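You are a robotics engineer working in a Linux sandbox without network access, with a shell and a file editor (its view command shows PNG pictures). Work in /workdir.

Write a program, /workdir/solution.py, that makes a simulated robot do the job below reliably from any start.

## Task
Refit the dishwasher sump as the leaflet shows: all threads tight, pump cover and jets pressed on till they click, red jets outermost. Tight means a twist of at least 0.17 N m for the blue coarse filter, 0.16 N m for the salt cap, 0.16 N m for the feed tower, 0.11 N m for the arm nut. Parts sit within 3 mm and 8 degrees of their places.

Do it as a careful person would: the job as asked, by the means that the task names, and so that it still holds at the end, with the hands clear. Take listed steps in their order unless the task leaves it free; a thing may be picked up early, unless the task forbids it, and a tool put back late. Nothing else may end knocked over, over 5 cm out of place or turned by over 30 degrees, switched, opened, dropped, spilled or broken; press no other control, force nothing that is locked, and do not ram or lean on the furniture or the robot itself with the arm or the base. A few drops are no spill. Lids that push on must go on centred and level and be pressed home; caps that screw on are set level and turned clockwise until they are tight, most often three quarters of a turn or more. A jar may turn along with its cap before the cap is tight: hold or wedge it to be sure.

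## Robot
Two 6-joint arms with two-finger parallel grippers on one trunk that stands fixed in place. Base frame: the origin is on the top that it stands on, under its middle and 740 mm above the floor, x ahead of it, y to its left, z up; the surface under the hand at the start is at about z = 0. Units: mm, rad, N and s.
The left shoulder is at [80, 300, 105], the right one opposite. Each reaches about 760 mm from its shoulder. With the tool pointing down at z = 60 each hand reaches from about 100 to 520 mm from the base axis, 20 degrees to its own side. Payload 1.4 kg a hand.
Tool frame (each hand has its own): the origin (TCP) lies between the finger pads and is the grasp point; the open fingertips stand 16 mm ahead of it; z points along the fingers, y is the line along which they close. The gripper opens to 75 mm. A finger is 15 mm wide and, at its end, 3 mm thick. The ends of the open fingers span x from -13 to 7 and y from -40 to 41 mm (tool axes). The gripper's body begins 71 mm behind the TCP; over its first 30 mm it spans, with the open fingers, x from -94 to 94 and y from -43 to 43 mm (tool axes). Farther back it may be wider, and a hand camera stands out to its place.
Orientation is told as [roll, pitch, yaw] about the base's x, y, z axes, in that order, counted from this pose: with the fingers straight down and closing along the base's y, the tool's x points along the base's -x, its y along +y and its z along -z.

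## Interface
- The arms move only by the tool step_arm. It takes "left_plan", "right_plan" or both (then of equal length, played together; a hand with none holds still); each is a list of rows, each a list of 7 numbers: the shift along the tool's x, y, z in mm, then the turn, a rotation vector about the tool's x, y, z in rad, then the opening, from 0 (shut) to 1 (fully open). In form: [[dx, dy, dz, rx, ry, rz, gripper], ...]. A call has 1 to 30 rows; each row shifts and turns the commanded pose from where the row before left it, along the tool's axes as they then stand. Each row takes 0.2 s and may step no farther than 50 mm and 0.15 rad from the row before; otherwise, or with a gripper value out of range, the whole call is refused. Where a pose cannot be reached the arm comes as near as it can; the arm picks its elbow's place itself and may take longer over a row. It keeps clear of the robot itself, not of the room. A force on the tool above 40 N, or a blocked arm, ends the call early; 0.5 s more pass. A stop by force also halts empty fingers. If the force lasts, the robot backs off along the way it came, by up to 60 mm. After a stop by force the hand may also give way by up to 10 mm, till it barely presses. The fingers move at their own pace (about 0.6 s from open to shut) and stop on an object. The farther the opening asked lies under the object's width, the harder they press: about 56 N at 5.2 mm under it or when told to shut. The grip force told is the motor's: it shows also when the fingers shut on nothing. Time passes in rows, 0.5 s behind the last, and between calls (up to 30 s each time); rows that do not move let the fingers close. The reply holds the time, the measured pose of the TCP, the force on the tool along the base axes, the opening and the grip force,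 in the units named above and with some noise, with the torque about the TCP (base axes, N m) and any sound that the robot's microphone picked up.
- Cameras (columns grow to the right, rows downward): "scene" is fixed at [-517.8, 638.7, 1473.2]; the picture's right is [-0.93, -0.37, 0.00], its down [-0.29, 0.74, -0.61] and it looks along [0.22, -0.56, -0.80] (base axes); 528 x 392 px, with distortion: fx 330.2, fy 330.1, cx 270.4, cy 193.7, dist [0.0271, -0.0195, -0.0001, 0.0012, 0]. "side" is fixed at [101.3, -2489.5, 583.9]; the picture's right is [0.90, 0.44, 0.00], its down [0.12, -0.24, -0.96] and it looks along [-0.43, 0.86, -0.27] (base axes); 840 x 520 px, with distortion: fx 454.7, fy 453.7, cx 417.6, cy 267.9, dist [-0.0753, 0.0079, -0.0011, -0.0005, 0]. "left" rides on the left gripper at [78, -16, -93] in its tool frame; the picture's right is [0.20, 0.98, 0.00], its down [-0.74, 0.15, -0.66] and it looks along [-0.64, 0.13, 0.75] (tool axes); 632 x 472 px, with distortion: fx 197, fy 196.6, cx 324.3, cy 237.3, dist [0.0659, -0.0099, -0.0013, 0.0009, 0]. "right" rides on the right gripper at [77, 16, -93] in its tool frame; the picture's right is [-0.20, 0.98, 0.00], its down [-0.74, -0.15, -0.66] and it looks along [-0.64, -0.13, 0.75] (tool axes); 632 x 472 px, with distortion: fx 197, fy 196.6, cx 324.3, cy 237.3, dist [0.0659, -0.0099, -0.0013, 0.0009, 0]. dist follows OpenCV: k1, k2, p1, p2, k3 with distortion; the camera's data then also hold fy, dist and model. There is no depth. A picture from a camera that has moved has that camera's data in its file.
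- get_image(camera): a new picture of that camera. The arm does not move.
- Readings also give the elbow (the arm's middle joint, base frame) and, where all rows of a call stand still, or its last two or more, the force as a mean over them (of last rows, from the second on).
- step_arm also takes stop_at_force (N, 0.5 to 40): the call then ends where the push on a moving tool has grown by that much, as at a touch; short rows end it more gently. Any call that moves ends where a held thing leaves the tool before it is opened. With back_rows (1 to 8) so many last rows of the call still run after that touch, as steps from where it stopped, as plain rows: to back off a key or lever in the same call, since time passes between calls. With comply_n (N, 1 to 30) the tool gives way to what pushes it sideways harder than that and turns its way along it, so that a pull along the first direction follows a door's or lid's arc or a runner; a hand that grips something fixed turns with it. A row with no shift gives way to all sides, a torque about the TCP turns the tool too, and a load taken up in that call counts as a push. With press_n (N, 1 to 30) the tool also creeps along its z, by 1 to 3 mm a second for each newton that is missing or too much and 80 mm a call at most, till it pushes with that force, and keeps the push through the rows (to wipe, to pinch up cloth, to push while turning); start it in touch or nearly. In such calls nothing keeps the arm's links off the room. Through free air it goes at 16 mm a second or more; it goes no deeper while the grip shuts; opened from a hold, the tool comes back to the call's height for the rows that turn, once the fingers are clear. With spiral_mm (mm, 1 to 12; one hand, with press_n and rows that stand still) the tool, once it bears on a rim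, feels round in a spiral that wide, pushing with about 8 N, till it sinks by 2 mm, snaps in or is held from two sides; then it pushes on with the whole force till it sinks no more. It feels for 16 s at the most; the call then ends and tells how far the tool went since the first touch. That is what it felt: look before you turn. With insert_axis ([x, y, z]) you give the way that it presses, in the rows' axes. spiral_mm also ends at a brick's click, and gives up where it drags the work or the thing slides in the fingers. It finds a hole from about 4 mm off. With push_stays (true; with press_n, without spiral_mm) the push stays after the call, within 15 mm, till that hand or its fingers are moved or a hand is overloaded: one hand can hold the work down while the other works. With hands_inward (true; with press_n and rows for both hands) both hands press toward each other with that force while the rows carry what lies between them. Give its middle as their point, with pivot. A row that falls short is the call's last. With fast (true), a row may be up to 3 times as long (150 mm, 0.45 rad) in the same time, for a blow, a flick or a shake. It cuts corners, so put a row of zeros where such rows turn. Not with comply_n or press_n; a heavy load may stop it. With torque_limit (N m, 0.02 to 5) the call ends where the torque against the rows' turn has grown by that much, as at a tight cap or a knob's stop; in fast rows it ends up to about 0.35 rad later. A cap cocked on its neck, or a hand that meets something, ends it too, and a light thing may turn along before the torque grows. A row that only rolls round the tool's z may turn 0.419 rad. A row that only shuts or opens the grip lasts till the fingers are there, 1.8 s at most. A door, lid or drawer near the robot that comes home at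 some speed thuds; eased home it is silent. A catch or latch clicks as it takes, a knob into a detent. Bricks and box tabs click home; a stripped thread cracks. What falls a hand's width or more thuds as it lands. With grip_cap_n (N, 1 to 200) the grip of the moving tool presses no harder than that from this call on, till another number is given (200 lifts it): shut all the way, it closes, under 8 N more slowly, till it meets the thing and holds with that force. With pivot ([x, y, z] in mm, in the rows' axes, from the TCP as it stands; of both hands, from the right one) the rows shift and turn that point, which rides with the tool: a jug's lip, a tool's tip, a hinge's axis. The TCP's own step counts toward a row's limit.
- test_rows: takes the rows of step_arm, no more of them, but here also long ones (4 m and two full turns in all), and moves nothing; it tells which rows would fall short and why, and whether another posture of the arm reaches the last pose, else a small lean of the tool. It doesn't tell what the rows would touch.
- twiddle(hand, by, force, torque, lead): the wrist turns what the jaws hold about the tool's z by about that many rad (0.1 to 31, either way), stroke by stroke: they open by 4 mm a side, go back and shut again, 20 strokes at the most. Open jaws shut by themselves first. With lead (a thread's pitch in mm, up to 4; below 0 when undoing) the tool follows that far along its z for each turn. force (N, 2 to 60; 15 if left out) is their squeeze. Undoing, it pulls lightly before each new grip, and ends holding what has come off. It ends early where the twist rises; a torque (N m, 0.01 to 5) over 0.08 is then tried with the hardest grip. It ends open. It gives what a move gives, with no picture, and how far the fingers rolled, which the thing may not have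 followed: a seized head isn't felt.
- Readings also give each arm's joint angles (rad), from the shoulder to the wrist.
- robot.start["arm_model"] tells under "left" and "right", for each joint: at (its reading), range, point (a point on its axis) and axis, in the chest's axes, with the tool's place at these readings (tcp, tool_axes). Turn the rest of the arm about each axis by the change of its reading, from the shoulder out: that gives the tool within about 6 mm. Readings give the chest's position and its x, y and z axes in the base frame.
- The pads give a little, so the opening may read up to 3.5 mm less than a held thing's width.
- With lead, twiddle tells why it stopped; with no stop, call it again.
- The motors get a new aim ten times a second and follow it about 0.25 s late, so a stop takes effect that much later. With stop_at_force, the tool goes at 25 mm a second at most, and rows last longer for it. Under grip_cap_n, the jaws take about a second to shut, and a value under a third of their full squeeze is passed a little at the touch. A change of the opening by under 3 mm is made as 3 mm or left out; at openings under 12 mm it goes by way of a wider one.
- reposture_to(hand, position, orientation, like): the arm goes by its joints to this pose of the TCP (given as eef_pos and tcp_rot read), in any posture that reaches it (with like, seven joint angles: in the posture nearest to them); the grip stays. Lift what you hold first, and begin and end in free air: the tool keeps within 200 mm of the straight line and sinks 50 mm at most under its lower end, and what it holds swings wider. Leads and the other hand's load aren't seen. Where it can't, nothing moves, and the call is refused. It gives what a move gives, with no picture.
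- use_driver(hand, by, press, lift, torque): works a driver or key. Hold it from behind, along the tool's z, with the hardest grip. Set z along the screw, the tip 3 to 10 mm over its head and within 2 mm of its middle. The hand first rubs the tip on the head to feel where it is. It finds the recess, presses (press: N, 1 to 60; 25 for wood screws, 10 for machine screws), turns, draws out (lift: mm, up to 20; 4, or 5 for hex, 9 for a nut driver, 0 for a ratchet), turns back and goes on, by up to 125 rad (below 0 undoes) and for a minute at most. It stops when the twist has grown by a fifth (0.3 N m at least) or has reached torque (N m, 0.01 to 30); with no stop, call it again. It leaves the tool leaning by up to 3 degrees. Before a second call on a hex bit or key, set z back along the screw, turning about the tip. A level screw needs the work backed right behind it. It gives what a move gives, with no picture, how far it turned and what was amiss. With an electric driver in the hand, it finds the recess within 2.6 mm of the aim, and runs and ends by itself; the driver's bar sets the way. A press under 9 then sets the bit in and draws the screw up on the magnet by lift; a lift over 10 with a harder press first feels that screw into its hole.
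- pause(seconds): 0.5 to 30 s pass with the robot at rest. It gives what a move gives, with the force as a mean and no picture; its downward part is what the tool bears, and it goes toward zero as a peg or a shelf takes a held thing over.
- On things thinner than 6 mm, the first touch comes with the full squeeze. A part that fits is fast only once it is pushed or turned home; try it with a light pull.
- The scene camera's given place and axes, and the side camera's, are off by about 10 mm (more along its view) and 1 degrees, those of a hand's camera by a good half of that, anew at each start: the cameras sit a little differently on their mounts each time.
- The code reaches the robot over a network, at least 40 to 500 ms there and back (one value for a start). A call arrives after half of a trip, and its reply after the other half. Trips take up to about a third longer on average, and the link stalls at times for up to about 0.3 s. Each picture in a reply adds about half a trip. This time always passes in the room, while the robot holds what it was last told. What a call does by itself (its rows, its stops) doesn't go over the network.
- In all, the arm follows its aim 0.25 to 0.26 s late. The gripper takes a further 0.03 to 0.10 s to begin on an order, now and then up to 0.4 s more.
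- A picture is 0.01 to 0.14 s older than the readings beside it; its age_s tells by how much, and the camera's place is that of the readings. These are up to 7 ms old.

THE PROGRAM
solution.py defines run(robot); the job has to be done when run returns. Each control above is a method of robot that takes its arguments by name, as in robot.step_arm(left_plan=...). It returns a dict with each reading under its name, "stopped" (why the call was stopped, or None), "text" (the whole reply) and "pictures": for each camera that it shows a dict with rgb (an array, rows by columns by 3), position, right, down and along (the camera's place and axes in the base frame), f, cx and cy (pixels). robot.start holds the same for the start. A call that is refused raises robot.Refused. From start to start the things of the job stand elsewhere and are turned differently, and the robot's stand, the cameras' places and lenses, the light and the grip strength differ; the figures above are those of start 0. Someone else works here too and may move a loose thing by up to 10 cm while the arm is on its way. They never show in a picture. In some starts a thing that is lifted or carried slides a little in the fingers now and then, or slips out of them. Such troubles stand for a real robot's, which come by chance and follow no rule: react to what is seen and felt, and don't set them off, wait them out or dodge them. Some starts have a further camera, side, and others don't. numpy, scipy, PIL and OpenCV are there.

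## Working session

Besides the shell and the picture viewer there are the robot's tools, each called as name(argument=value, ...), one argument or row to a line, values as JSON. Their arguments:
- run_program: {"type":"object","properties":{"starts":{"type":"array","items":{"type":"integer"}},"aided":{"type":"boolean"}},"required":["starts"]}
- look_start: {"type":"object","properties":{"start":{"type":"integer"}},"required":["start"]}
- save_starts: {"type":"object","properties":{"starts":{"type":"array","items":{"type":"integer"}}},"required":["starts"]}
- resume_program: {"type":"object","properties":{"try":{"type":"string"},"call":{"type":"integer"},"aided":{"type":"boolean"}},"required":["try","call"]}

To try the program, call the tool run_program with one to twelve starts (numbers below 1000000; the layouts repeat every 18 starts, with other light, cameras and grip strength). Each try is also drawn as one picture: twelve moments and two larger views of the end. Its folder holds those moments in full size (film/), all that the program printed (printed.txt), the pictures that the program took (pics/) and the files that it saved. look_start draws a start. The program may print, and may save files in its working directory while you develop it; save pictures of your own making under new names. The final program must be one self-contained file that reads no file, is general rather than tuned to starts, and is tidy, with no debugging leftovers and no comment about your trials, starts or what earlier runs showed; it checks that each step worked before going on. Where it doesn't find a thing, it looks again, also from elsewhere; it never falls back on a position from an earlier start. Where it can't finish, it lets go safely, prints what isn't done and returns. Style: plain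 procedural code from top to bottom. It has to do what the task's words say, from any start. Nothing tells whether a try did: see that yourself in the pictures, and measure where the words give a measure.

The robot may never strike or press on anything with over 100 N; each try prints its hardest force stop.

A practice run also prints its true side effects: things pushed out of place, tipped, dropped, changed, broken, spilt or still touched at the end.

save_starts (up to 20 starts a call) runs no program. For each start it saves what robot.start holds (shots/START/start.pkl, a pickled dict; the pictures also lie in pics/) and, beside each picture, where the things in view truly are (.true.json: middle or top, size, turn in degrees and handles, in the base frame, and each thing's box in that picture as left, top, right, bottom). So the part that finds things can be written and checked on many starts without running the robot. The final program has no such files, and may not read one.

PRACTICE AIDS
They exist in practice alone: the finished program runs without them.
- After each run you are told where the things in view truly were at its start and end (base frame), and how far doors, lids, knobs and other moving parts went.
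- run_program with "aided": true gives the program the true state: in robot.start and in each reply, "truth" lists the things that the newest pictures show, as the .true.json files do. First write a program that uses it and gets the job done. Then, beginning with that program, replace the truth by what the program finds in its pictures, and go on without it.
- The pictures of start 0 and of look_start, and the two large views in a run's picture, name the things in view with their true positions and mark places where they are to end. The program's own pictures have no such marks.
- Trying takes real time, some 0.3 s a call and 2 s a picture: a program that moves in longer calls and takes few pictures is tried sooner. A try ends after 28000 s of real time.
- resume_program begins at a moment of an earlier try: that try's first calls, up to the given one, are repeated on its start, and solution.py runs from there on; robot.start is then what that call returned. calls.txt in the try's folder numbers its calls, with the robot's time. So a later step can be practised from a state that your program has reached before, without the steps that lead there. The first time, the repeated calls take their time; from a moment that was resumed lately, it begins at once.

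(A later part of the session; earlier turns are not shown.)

```bash
cd /workdir; sed -n 561,1120p tmp/solution_11.py
```

```text
def locate_view(job, arm, view, learn=True):
    """Sets a view's place from the sump in it, and learns the arm's errors and the sump's drift from that."""
    kept = np.ones(36)
    kept[REST] = np.exp(-norm(arm.q - arm.seen_q) ** 2 / 0.3 ** 2) * 0.9
    arm.errors, arm.seen_q = arm.errors * kept, arm.q
    arm.cov = arm.cov * np.outer(kept, kept) + np.diag((1 - kept ** 2) * ERROR_SPREAD ** 2)
    place_view(arm, view)
    H = -error_jacobian(arm, job.sump[:3, 3], arm.q)
    cov = H @ arm.cov @ H.T + job.drift
    G = error_jacobian(arm, view.T[:3, 3], arm.q)
    doubt = np.sqrt(np.diag(G @ arm.cov @ G.T + job.drift))
    pixels = view.f[0] * (norm(doubt[3:]) + norm(doubt[:3]) / 250)
    shift, reaches = (40, (14, 8, 4)) if pixels > 25 else (16, (8, 4)) if pixels > 7 else (0, (4,))
    prior = np.linalg.inv(2 * cov)
    found = fit([view], SUMP, job.sump, prior, bodies(job), shift, reaches)
    if found.count < 80 or found.score < 0.45:
        return found
    information = 0.15 * found.information
    share = np.linalg.inv(np.eye(6) + information @ cov)
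    pull = share @ (0.15 * (found.information + prior) @ difference(found.T, job.sump))
    arm.errors = arm.errors + arm.cov @ H.T @ pull
    move_sump(job, nudged(job.sump, job.drift @ pull))
    if learn:
        arm.cov = arm.cov - arm.cov @ H.T @ share @ information @ H @ arm.cov
        job.drift = job.drift - job.drift @ share @ information @ job.drift
    place_view(arm, view)
    return found


def move_sump(job, T):
    for part in job.parts:
        if part.seated:
            part.T = T @ inverse(job.sump) @ part.T
    job.sump = T


def allow_drift(job, distance):
    """The sump stands loose on its board, so it may have slid this far."""
    job.drift = job.drift + np.diag([1, 1, 0, 0, 0, 1e-4]) * distance ** 2


def place_view(arm, view):
    view.arm, view.q, view.tool = arm, arm.q, true_pose(arm)
    view.T, view.blockers = view.tool @ arm.mount, [(gripper_solids(arm.width), view.tool)]


def bodies(job, without=None):
    """Shapes and poses of the parts whose places are known."""
    return [(part.shape, part.T) for part in job.parts if part.T is not None and part is not without]


def find_sump(views, places):
    """Tries places for the sump against all views and fits the best; None where it is not seen."""
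    def merit(view, T):
        P, tangent = visible_edges(view, SUMP, T, pixels=5.)
        return len(P) * max(best_shift(view, *edge_geometry(view, T, P, tangent)[:2], 24)[1] - 0.25, 0) if len(P) > 50 else 0

    merits = np.array([[merit(view, T) for view in views] for T in places])
    tries = []
    for i in np.argsort(-merits.sum(1))[:3]:
        for k in np.argsort(-merits[i])[:2]:
            view = views[k]
            found = fit([view], SUMP, places[i], [40, 40, 15, .06, .06, .08], shift=30, reaches=(14, 8, 4))
            tries.append(((found.score - 0.35) * found.count, found, view))
    _, found, view = max(tries, key=lambda t: t[0])
    if found.score < 0.45 or found.count < 80:
        return None
    level = swung(found.T, view.T[:3, 3], turn_vector(places[0][:3, :3] @ found.T[:3, :3].T))
    return shifted(level, -level[2, 3] * UP)


# ---------------------------------------------------------------- keeping clear

BOARD = box((-190, -420, -5), (106, 420, BOARD_TOP))
PEG = stud(14, BOARD_TOP, 21, -147, 235)
LEAFLET = hull([(x, y, z) for y in (-216, 216) for x, z in ((-3, 0), (145, 265), (200, 265), (200, 0))])
TOWEL = box((-190, -700, 0), (130, -505, 85))
POSTS = [stud(60, 0, 60), stud(30, 0, 900), stud(55, 0, 150, 60, 300), stud(55, 0, 150, 60, -300)]


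def fixtures(job):
    return [(SUMP, job.sump), ([BOARD, PEG, TOWEL], job.board), ([LEAFLET], job.leaflet), (POSTS, np.eye(4))]


def find_leaflet(job, views):
    """The leaflet leans behind the sump; its outline tells where."""
    corners = np.array([(0, -210, 5), (0, 210, 5), (145, 210, 265), (145, -210, 265)])
    face, others = [wires(np.stack([corners, np.roll(corners, 1, 0)], 1))], [(SUMP, job.sump)]
    places = job.board @ frame(p=[(132, y, 0) for y in range(-120, 121, 30)])
    views = sorted(views, key=lambda v: -len(visible_edges(v, face, places[4], others)[0]) * norm(v.T[:3, 3] - places[4, :3, 3]))
    return max((fit(views[:6], face, T, [8, 15, 2, .01, .02, .03], others, reaches=(10, 5, 3)) for T in places),
               key=lambda f: f.score).T


def solid_distance(solid, P):
    """A lower bound on the distance of points from a solid whose hollows are filled; below 0 inside."""
    if solid.kind == "hull":
        return (P @ solid.planes[:, :3].T + solid.planes[:, 3]).max(-1)
    r, z = np.hypot(P[:, 0] - solid.at[0], P[:, 1] - solid.at[1]), P[:, 2]
    return np.min([np.maximum(r - max(r0, r1), np.maximum(z0 - z, z - z1))
                   for (r0, z0), (r1, z1) in zip(solid.profile, solid.profile[1:]) if z1 > z0], 0)


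def clearance(P, radii, obstacles, floor=True):
    """For each set of balls, its least distance from the obstacles, told up to 25 mm."""
    flat, radii = P.reshape(-1, 3), np.broadcast_to(radii, P.shape[:-1]).ravel()
    least = np.minimum(flat[:, 2] - radii, 25) if floor else np.full(len(flat), 25.)
    order = np.argsort(flat[:, 1])
    across, margin = flat[order, 1], 25 + radii.max(initial=0)
    for shape, T in obstacles:
        for solid in shape:
            corners = apply(T, outline_points([solid]))
            low, high = corners.min(0) - margin, corners.max(0) + margin
            near = order[np.searchsorted(across, low[1]):np.searchsorted(across, high[1])]
            near = near[((flat[near] > low) & (flat[near] < high)).all(1)]
            distance = solid_distance(solid, (flat[near] - T[:3, 3]) @ T[:3, :3])
            least[near] = np.minimum(least[near], distance - radii[near])
    return least.reshape(P.shape[:-1]).min(-1)


def outline_points(shape, count=12):
    """Points whose convex hull is about that of the shape."""
    ring = turns(2, np.arange(count) * 2 * np.pi / count)[:, :, 0]
    return np.vstack([s.points if s.kind == "hull" else
                      np.vstack([s.at + r * ring + z * UP for r, z in s.profile if r > 0]) for s in shape])


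def hand_balls(arm, width):
    """Balls, in the tool frame, that stand for the fingers, the gripper's body, the camera and the wrist."""
    balls = []
    for z, back, thick in [(15.5, -5, 2.6), (9, -9, 3.6), (2, -15, 4.8), (-6, -21, 6), (-15, -29, 7.5), (-27, -41, 13),
                           (-40, -54, 18.5), (-54, -70, 24.5)]:
        for x in np.linspace(7.5, back, 2 + int((7.5 - back) / 16)):
            balls += [(x, side * (width / 2 + y), z, 0.02 * (15.5 - z)) for side in (1, -1) for y in (0, thick)]
    half = max(43, width / 2 + 25) - 8
    balls += [(x, y, -71 if x < -50 else -68, 11) for x in np.linspace(-86, 0, 6) for y in np.linspace(-half, half, 5)]
    balls += [(x, -16 * arm.side + y, z, 13) for x, z in ((85, -85), (65, -104), (92, -106), (35, -115)) for y in (-13, 13)]
    balls += [(-44, 0, z, 40) for z in (-105, -140, -175, -210)]
    balls = np.array(balls)
    return balls[:, :3], balls[:, 3]


def self_clearance(arm, q, T):
    """Distance of the hand from its own upper arm and foot, the trunk, the other arm at rest and the beam under both."""
    balls = np.array([(10, 25, 3, 13), (10, -25, 3, 13), (82, -16 * arm.side, -130, 18), (-44, 0, -130, 40),
                      (-44, 0, -215, 40)] + [(x, y, -64, 17) for x in (-85, -2) for y in (-53, 53)])
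    P, points = apply(T, balls[:, :3]), forward(arm.base, q)[1]
    least = norm(np.maximum(np.abs(P) - (45, 402, 55), 0))
    other = arm.base - 600 * arm.side * EY
    for a, b, radius in ((points[..., 1:2, :], points[..., 2:3, :], 47), (arm.base, arm.base + 64 * UP, 59),
                         (0 * UP, 900 * UP, 20), (other, other + 380 * UP, 72)):
        t = (((P - a) * (b - a)).sum(-1) / ((b - a) ** 2).sum(-1)).clip(0, 1)
        least = np.minimum(least, norm(P - a - t[..., None] * (b - a)) - radius)
    return (least - balls[:, 3]).min(-1)


def ease(arm, T):
    """How far tool poses are from the arm's limits, in rad; below 0 where it cannot take them."""
    q = joints_to(arm, T)
    return np.minimum(joint_room(q), 0.03 + self_clearance(arm, q, T) / 100)


# ---------------------------------------------------------------- moving


def listen(job, reply):
    job.clicks += len(re.findall(r"heard:.*(snap|click)", reply["text"]))
    return reply


def send(job, arm, aims, **options):
    """Plays commanded joint angles as rows, and returns the last reply."""
    for first in range(0, len(aims), 30):
        chunk = np.vstack([arm.aim, aims[first:first + 30]])
        poses = forward(arm.base, chunk)[0]
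        steps = inverse(poses[:-1]) @ poses[1:]
        rows = np.c_[steps[:, :3, 3], turn_vector(steps[:, :3, :3]), np.full(len(steps), arm.opening / 75)]
        reply = listen(job, job.robot.step_arm(**{arm.name + "_plan": rows.round(6).tolist()}, **options))
        take_readings(arm, reply)
        arm.aim = chunk[-1]
        reply["short"] = "out of reach" in reply["text"]
        if "on the row's line" in reply["text"]:
            along = in_steps(arm, chunk, 2)
            arm.aim = along[norm(along - arm.q).argmin()]
        elif reply["stopped"] or reply["short"]:
            arm.aim, arm.aim_checks = arm.q, 0
        if reply["stopped"] or reply["short"]:
            break
    if arm.load:
        arm.load.T = true_pose(arm) @ arm.held
        if arm.opening == 0 and (arm.width < 3 or "left the tool" in reply["text"]):
            raise Setback("it slipped out of the fingers")
    return reply


def in_steps(arm, qs, pace):
    """Cuts a path of joint angles into rows of about even length."""
    fine = np.vstack([np.linspace(a, b, 12)[:-1] for a, b in zip(qs, qs[1:])] + [qs[-1]])
    poses = forward(arm.base, fine)[0]
    steps = inverse(poses[:-1]) @ poses[1:]
    effort = np.r_[0, np.cumsum(np.maximum(norm(steps[:, :3, 3]), 350 * norm(turn_vector(steps[:, :3, :3]))) + 1e-6)]
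    at = np.linspace(0, effort[-1], int(effort[-1] / pace) + 2)
    return np.stack([np.interp(at, effort, fine[:, j]) for j in range(6)], 1)


def follow(job, arm, qs, pace=36, down=None, **options):
    """Moves through joint readings, leading each joint by its friction lag.

    With down, the hand is in touch and bears down with that many newtons. In free air, the miss at the end
    corrects what is taken to be the commanded pose.
    """
    path = in_steps(arm, [arm.q, *np.clip(qs, JOINT_LOW + 0.02, JOINT_HIGH - 0.02)], pace)
    aims = path[1:] + FRICTION_LAG * np.tanh(np.diff(path, axis=0) * min(len(path) - 1, 4) / 0.005)
    if down:
        T, points, axes = forward(arm.base, path[1:])
        levers = apply(T, [arm.held[:3, 3] if arm.load else 14 * UP]) - points
        aims = aims - np.cross(axes, levers)[..., 2] * down / 1000 / STIFFNESS
    aims = np.vstack([in_steps(arm, [a, b], 46)[1:] for a, b in zip([arm.aim, *aims], aims)])
    reply = send(job, arm, aims, **options)
    if down is None and not (reply["stopped"] or reply["short"]):
        arm.aim_checks += 1
        arm.aim = arm.aim + (arm.q - path[-1]).clip(-.06, .06) * max(1 / arm.aim_checks, 0.35)
    return reply


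def line(arm, A, B):
    """Joint readings along the straight way between two tool poses."""
    d = difference(B, A)
    count = int(max(norm(d[:3]) / 15, norm(d[3:]) / 0.08)) + 1
    return list(joints_to(arm, np.array([nudged(A, d * (i + 1) / count) for i in range(count)])))


def glide(job, arm, T, pace=20, down=None):
    return follow(job, arm, line(arm, true_pose(arm), T), pace, down)


def settle(job, arm, T, point, tolerance, tries=4):
    """Corrects the pose until a point of the tool frame is within the tolerance, sideways, of where T has it."""
    for _ in range(tries):
        now = true_pose(arm)
        miss = (apply(now, point) - apply(T, point)) * (1, 1, 0.4)
        if norm(miss) < tolerance and norm(difference(now, T)[3:]) < 0.03:
            break
        glide(job, arm, T)


def set_grip(job, arm, opening):
    arm.opening = float(np.clip(opening, 0, 75))
    send(job, arm, [arm.aim] * 2)


def take_picture(job, arm):
    return listen(job, job.robot.get_image(camera=arm.name))["pictures"][arm.name]


def look(job, arm):
    """A picture from a hand, placed by the sump; if that isn't where it was, it is sought further out."""
    view, drift = make_view(take_picture(job, arm), np.eye(4)), job.drift
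    for slide in (0, 6, 25):
        allow_drift(job, slide)
        found = locate_view(job, arm, view)
        if found.count < 140 or found.score >= 0.45:
            return view
    job.drift = drift
    T = find_sump([view], [shifted(job.sump, (x, y, 0)) for x in range(-90, 91, 45) for y in range(-90, 91, 45)])
    if T is not None and norm((T - job.sump)[:3, 3]) > 15:
        move_sump(job, T)
        allow_drift(job, 20)
        locate_view(job, arm, view)
    return view


def polar_pose(arm, bearing, radius, height, pitch):
    """A pose round the arm's base; bearings, in degrees, count away from the other arm."""
    heading = np.radians(bearing) * arm.side
    return tool_frame(arm.base + (radius * np.cos(heading), radius * np.sin(heading), height), heading, np.radians(pitch))


SURVEY = [(0, 280, 240, 20), (-40, 280, 240, 20), (-65, 200, 185, 5), (-15, 160, 175, 5), (40, 160, 175, 5),
          (45, 280, 240, 20)]


def survey(job):
    """Looks over the bench with both hands, and from that learns their cameras' places and their errors."""
    shots = []
    for arm in job.arms.values():
        for place in SURVEY:
            follow(job, arm, [joints_to(arm, polar_pose(arm, *place))])
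            shots.append((arm, arm.q, arm.sense, take_picture(job, arm)))
        calibrate_mount(arm, [(picture, forward(arm.base, q)[0]) for a, q, _, picture in shots if a is arm])
    views = [make_view(picture, np.eye(4)) for *_, picture in shots]

    def at_shot(i):
        arm, arm.q, arm.sense, _ = shots[i]
        return arm

    for i, view in enumerate(views):
        place_view(at_shot(i), view)
    job.sump = job.board = find_sump(views, [frame(p=(x, y, 0)) for x in (350, 410) for y in range(-160, 361, 40)])
    if job.sump is None:
        raise Unfinished("the sump was not found")
    for i in sorted(range(len(views)), key=lambda i: -len(visible_edges(views[i], SUMP, job.sump)[0])):
        locate_view(job, at_shot(i), views[i])
    for i, view in enumerate(views):
        locate_view(job, at_shot(i), view, learn=False)
        view.slopes = None
    job.leaflet = find_leaflet(job, views)
    return views


# ---------------------------------------------------------------- finding loose parts

# Name, shape, colour, brightness against the bench, and the tilts in degrees at which the part rests.
PARTS = [("flat sieve", "sieve", "grey", (-.8, .1), (0, 180)),
         ("salt strainer", "strainer", "grey", (-.35, .9), (0, 90, 180)),
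         ("impeller", "impeller", "grey", (-.3, .9), (0, 113)),
         ("fine filter", "fine filter", "grey", (-.7, .15), (0, 90)),
         ("pump cover", "pump cover", "grey", (-.1, .9), (0, 90, 180)),
         ("salt cap", "salt cap", "grey", (-1.5, -.3), (0, 90, 180)),
         ("coarse filter", "coarse filter", "blue", (-2, 2), (0, 82, 180)),
         ("feed tower", "tower", "grey", (-.6, .4), (0, 91)),
         ("bearing ring", "ring", "yellow", (-2, 2), (0,)),
         ("spray arm", "spray arm", "grey", (-.5, .5), (0, 90, 161)),
         ("arm nut", "nut", "grey", (-1.5, -.25), (0, 90, 180))]
PARTS += [(colour + " jet", "jet", colour, (-2, 2), (0, 90, 134, 180)) for colour in ("green", "red") for _ in range(2)]
SURE = 0.5


def skin_points(shape, count):
    """Points spread evenly over the surface of a shape's first solid, with their normals."""
    profile = shape[0].profile
    steps = np.diff(profile, axis=0)
    ends = np.r_[0, np.cumsum(norm(steps) * (profile[1:, 0] + profile[:-1, 0]))]
    at = (np.arange(count) + 0.5) / count * ends[-1]
    r, z = [np.interp(at, ends, c)[:, None] for c in profile.T]
    out, step = turns(2, 2.39996 * np.arange(count))[:, :, 0], unit(steps)[np.searchsorted(ends, at) - 1]
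    return r * out + z * UP, step[:, 1:] * out - step[:, :1] * UP


def new_part(name, kind, colour, shade, tilts):
    shape = SHAPES[kind]
    outline = outline_points(shape, 24)
    wings = [np.linspace(a, b, 8) * 0.95 for s in shape if s.kind == "hull" for a, b in s.edges if norm(b - a) > 50]
    skin = np.vstack([skin_points(shape, 12 if wings else 48)[0], *wings])
    middle = UP * outline[:, 2].max() / 2
    return Record(name=name, kind=kind, shape=shape, colour=colour, shade=shade, tilts=np.radians(tilts), outline=outline,
                  skin=skin, middle=middle, size=norm(outline - middle).max(), T=None, score=0., places=[],
                  seated=False, fast=False, setbacks=0, misses=0, failed=[], nipple=0., presses=0,
                  twist=0., firm=0, checked=False, idle=[0.06])


def colour_features(view):
    """Yellowness, greenness and brightness of each pixel."""
    red, green, blue = np.moveaxis(np.log(cv2.GaussianBlur(view.rgb.astype(np.float32), (0, 0), 0.7) + 12), -1, 0)
    return np.stack([(red + green) / 2 - blue, green - red, (red + green + blue) / 3], -1)


def sample(picture, uv):
    return picture[uv[..., 1].round().astype(int).clip(0, picture.shape[0] - 1),
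                   uv[..., 0].round().astype(int).clip(0, picture.shape[1] - 1)].astype(float)


def shown(view, P, others=()):
    seen = in_picture(view, project(view, P))
    seen[seen] = unhidden(P[seen], view.T[:3, 3], [*view.blockers, *others])
    return seen


def learn_grey(job, arm, views):
    """Takes the sump's steel plate as what grey looks like to this hand's camera."""
    plate = apply(job.sump, [(x, y, PLATE_TOP) for x in range(-80, 81, 10) for y in range(-120, 121, 10)])
    seen = [sample(colour_features(v), project(v, plate[shown(v, plate)])) for v in views if v.arm is arm]
    if sum(map(len, seen)) > 50:
        arm.grey = np.median(np.vstack(seen), 0)[:2]


def colour_map(view, colour):
    """How much each pixel, from 0 to 1, has a colour."""
    if view.colours is None:
        features = colour_features(view)
        yellow, green = np.moveaxis(features[..., :2] - view.arm.grey, -1, 0)
        evidence = {"grey": np.minimum.reduce([(0.2 - yellow) / 0.16, (yellow + 0.4) / 0.2, (0.3 - abs(green + 0.03)) / 0.2]),
                    "blue": (-0.42 - yellow) / 0.25, "red": (-0.52 - green) / 0.3,
                    "green": np.minimum(green - 0.22, yellow + 0.25) / 0.2,
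                    "yellow": np.minimum((yellow - 0.66) / 0.2, (green + 0.42) / 0.2)}
        hidden = np.pad(np.zeros(np.subtract(yellow.shape, 2), np.uint8), 1, constant_values=1)
        for solid in view.blockers[0][0]:
            corners = project(view, apply(view.tool, solid.points))
            cv2.fillConvexPoly(hidden, cv2.convexHull(corners[corners[:, 0] > -999].astype(np.int32)), 1)
        view.colours = {k: np.where(hidden, 0.3, (e + 0.5).clip(0, 1)).astype(np.float16) for k, e in evidence.items()}
        view.colours["brightness"] = features[..., 2].astype(np.float16)
    return view.colours[colour]


def ground(job, P):
    """Height of what lies under points: the bench, the board, its peg or the sump's plate."""
    x, y, _ = np.moveaxis(apply(inverse(job.board), P), -1, 0)
    plate = (abs(apply(inverse(job.sump), P)[..., :2]) < (91, 139)).all(-1)
    peg, board = np.hypot(x - PEG.at[0], y - PEG.at[1]) < 15, (abs(x + 42) < 148) & (abs(y) < 420)
    return np.select([plate, peg, board], [PLATE_TOP, 21., BOARD_TOP], 0.)


def rested(job, part, T):
    """The poses raised or lowered until the part touches the ground."""
    P = apply(T, part.outline)
    return shifted(T, (ground(job, P) - P[..., 2]).max(-1)[..., None] * UP)


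def resting_turns(part):
    """Ways that a part may be turned: resting on level ground, or leaning on the board's edge."""
    if part.kind == "spray arm":
        Rs = turns(2, np.arange(60) * np.pi / 30)
        return np.vstack([Rs[:30]] + [Rs @ turns(0, tilt) for tilt in part.tilts[1:] if part.setbacks])
    count = 24 if part.kind == "tower" else 12
    return np.vstack([turns(2, np.arange(n) * 2 * np.pi / n) @ turns(1, tilt)
                      for tilt, n in [(t, count if np.sin(t) > 0.1 else 1) for t in part.tilts] + [(0.38, 4)]])


def silhouette(view, part, T):
    """Points on a part, and points that show just outside its outline, in its frame."""
    eye = apply(inverse(T), view.T[:3, 3])
    sight = unit(part.middle - eye)
    across = unit(np.cross(sight, (0.48, 0.6, 0.64)))
    ring = turns(2, np.arange(16) * np.pi / 8)[:, :2, 0] @ (across, np.cross(sight, across))
    offsets = part.outline - eye
    corners = part.outline[((offsets / (offsets @ sight)[:, None].clip(20)) @ ring.T).argmax(0)]
    outside = corners + max(3.5, 2.5 * norm(eye) / view.f[0]) * ring
    return part.skin, np.vstack([outside + (np.roll(outside, 1, 0) - outside) * t for t in (0, .33, .67)])


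def colour_contrast(view, part, T, poses):
    """For poses near T, how much more of the part's colour lies inside its outline than round it."""
    inside, outside = [sample(colour_map(view, part.colour), project(view, apply(poses, P)))
                       for P in silhouette(view, part, T)]
    return inside.mean(-1) - outside.mean(-1)


def climb(job, view, part, T, steps, rng):
    """Slides and turns a resting pose to where the colour contrast is highest."""
    for step in steps:
        moves = rng.standard_normal((100, 3)) * step
        moves[0] = 0
        R, middle = turns(2, moves[:, 2] / max(part.size, 40) / 1.5), apply(T, part.middle)
        poses = frame(R @ T[:3, :3], middle + moves * (1, 1, 0) + R @ (T[:3, 3] - middle))
        contrast = colour_contrast(view, part, T, poses)
        T = along_sight(job, view, part, poses[contrast.argmax()])
    return contrast.max(), T


def well_known(job, without):
    """The leaflet and the parts that were seen well."""
    parts = [(p.shape, p.T) for p in job.parts if p is not without and p.T is not None and p.score > SURE]
    return [([LEAFLET], job.leaflet)] + parts


def mounted(job, without):
    """The sump and what sits on it."""
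    return [(SUMP, job.sump)] + [(p.shape, p.T) for p in job.parts if p.seated and p is not without]


def colour_spots(job, views, part, near, within):
    """Places on the bench where the views agree on a patch of the part's colour, the plainest first."""
    middle, half = (job.board[:2, 3] - (60, -60), (270, 580)) if near is None else (near[:2], within)
    X, Y = np.meshgrid(*[np.arange(a - 24, b + 24, 4.) for a, b in zip(middle - half, middle + half)], indexing="ij")
    P = np.stack([X.ravel(), Y.ravel(), 0 * X.ravel()], 1)
    P[:, 2], size = ground(job, P) + min(part.middle[2], 21), min(part.size, 30)
    weights = np.array([shown(v, P, well_known(job, part)) / norm(P - v.T[:3, 3]) ** 3 for v in views])
    top = (weights * [sample(colour_map(v, part.colour), project(v, P)) for v in views]).sum(0) / (weights.sum(0) + 1e-12)
    patch = np.subtract(*[cv2.GaussianBlur(top.reshape(X.shape), (0, 0), size / n) for n in (8, 3)])
    peaks = ((patch >= cv2.dilate(patch, np.ones((7, 7)))) & (patch > 0.04)).ravel()
    peaks &= (np.abs(P[:, :2] - middle) < half).all(1)
    return P[peaks][np.argsort(-patch.ravel()[peaks])]


def along_sight(job, view, part, T):
    """The pose moved along the line of sight until the part rests on the ground."""
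    sight = apply(T, part.middle) - view.T[:3, 3]
    return shifted(T, sight * (rested(job, part, T) - T)[2, 3] / min(sight[2], -0.4 * norm(sight)))


def belief(T, point, spread, axes=np.eye(3)):
    """Information matrix for a pose whose deviations are given at a point of it, along and about some axes."""
    lever = np.kron(np.eye(2), axes.T)
    lever[:3, 3:] = axes.T @ np.cross(np.eye(3), T[:3, :3] @ point).T
    return lever.T @ np.diag(np.asarray(spread, float) ** -2) @ lever


def shading_match(view, part, T):
    """Correlation of the picture's brightness with the light that the sky would cast on the part."""
    P, normals = skin_points(part.shape, 500)
    P, normals = apply(T, P + 0.1 * normals), normals @ T[:3, :3].T
    seen = shown(view, P, [(part.shape, T)])
    P, normals = P[seen], normals[seen]
    sky = np.vstack([UP, unit(turns(2, np.arange(6) * np.pi / 3) @ (1, 0, 0.8))])
    light = np.log(1 + sum(unhidden(P, T[:3, 3] + 1000 * d, [(part.shape, T)]) * (normals @ d).clip(0) for d in sky))
    brightness = sample(colour_map(view, "brightness"), project(view, P))
    if len(P) < 20:
        return 0.
    return np.cov(light, brightness)[0, 1] / np.hypot(light.std() * brightness.std(), 0.02)


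def rating(view, part, T, others=()):
    """How well a fitted part matches a view in edges, colour and shading; about 0.6 where it is right."""
    P, tangent = visible_edges(view, part.shape, T, others)
    if len(P) < 12:
        return 0.
    offset, weight = nearest_edges(edge_profiles(view, *edge_geometry(view, T, P, tangent)[:2], 1.5), 1.5)
    edges = np.mean(np.sqrt(weight) * np.exp(-0.5 * (offset / 0.75) ** 2))
    richness = len(P) * norm(view.T[:3, 3] - T[:3, 3]) / (2 * min(part.size, 60) * view.f[0])
    inside, outside = [np.median(sample(colour_map(view, "brightness"), project(view, apply(T, points))))
                       for points in silhouette(view, part, T)]
    odd = max(part.shade[0] - inside + outside, inside - outside - part.shade[1], 0)
    shading = 0.6 if part.colour == "blue" else shading_match(view, part, T)
    return (edges * min(richness, 2.5) ** 0.2 * min(0.45 + 0.65 * colour_contrast(view, part, T, T), 1)
            * max(1 - odd, 0.5) * (0.75 + 0.33 * shading))


def height_doubt(view, point):
    """By how much, in mm, the height at which a view shows a point may be off."""
    h = error_jacobian(view.arm, point, view.q)[2]
    return float(np.sqrt(h @ view.arm.cov @ h))


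def learn_height(job, view, part, T):
    """Corrects an arm's errors by how far a resting part seems to float, and returns the part's pose after that."""
    arm, J = view.arm, error_jacobian(view.arm, T[:3, 3], view.q)
    gain = arm.cov @ J[2] / (J[2] @ arm.cov @ J[2] + 2.5 ** 2)
    change = gain * (rested(job, part, T) - T)[2, 3]
    arm.errors, arm.cov = arm.errors + change, arm.cov - np.outer(gain, J[2] @ arm.cov)
    return nudged(T, J @ change)


def fit_resting(job, views, part, T, others, seed):
    """Fits a part that lies on the ground; on level ground it takes a tilt at which the part can rest.

    The leaflet's drawings look like parts, so a fit that is close to it counts less.
    """
    reaches = (10, 5, 3) if part.size > 50 else (6, 3)
    doubt = height_doubt(views[0], T[:3, 3])
    prior = belief(T, part.middle, [6 + doubt] * 3 + [.2] * 3)
    T = fit(views, part.shape, T, prior, others, 4 * (seed % 2), reaches, seed=seed).T
    tilt = angle_between(T[:3, 2], UP)
    rest = part.tilts[np.abs(part.tilts - tilt).argmin()]
    level = np.ptp(ground(job, apply(T, part.outline) + 9 * np.array([EX, -EX, EY, -EY])[:, None])) == 0
    snug = abs(rest - tilt) < (0.35 if level else 0.12) or np.hypot(*(T[:2, 3] - apply(job.board, PEG.at)[:2])) < 10
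    if snug:
        T = swung(T, apply(T, part.middle), unit(np.cross(UP, T[:3, 2])) * (rest - tilt))
    prior = belief(T, part.middle, [4 + doubt, 4 + doubt, doubt + (1 if level else 5)] + [.015 if snug else .1] * 2 + [.1])
    found = fit(views, part.shape, along_sight(job, views[0], part, T), prior, others, reaches=(3,), start=T)
    singly = [fit([v], part.shape, found.T, [1] * 3 + [.004] * 3, others, reaches=(3,)) if views[1:] else found for v in views]
    apart = solid_distance(LEAFLET, apply(inverse(job.leaflet) @ found.T, part.skin))
    likelihood = (1 if snug else 0.8 if level else 0.95) * (1 - 0.6 * np.mean(apart < 0.65 * min(part.size, 30)))
    found.score = likelihood * np.mean([rating(v, part, f.T, others) for v, f in zip(views, singly)])
    return found


def seek(job, views, part, near=None, within=0, fits=3):
    """Poses at which the views show a part, the likeliest first. Views of one place are fitted together."""
    others = mounted(job, part) + [([BOARD], job.board)]
```

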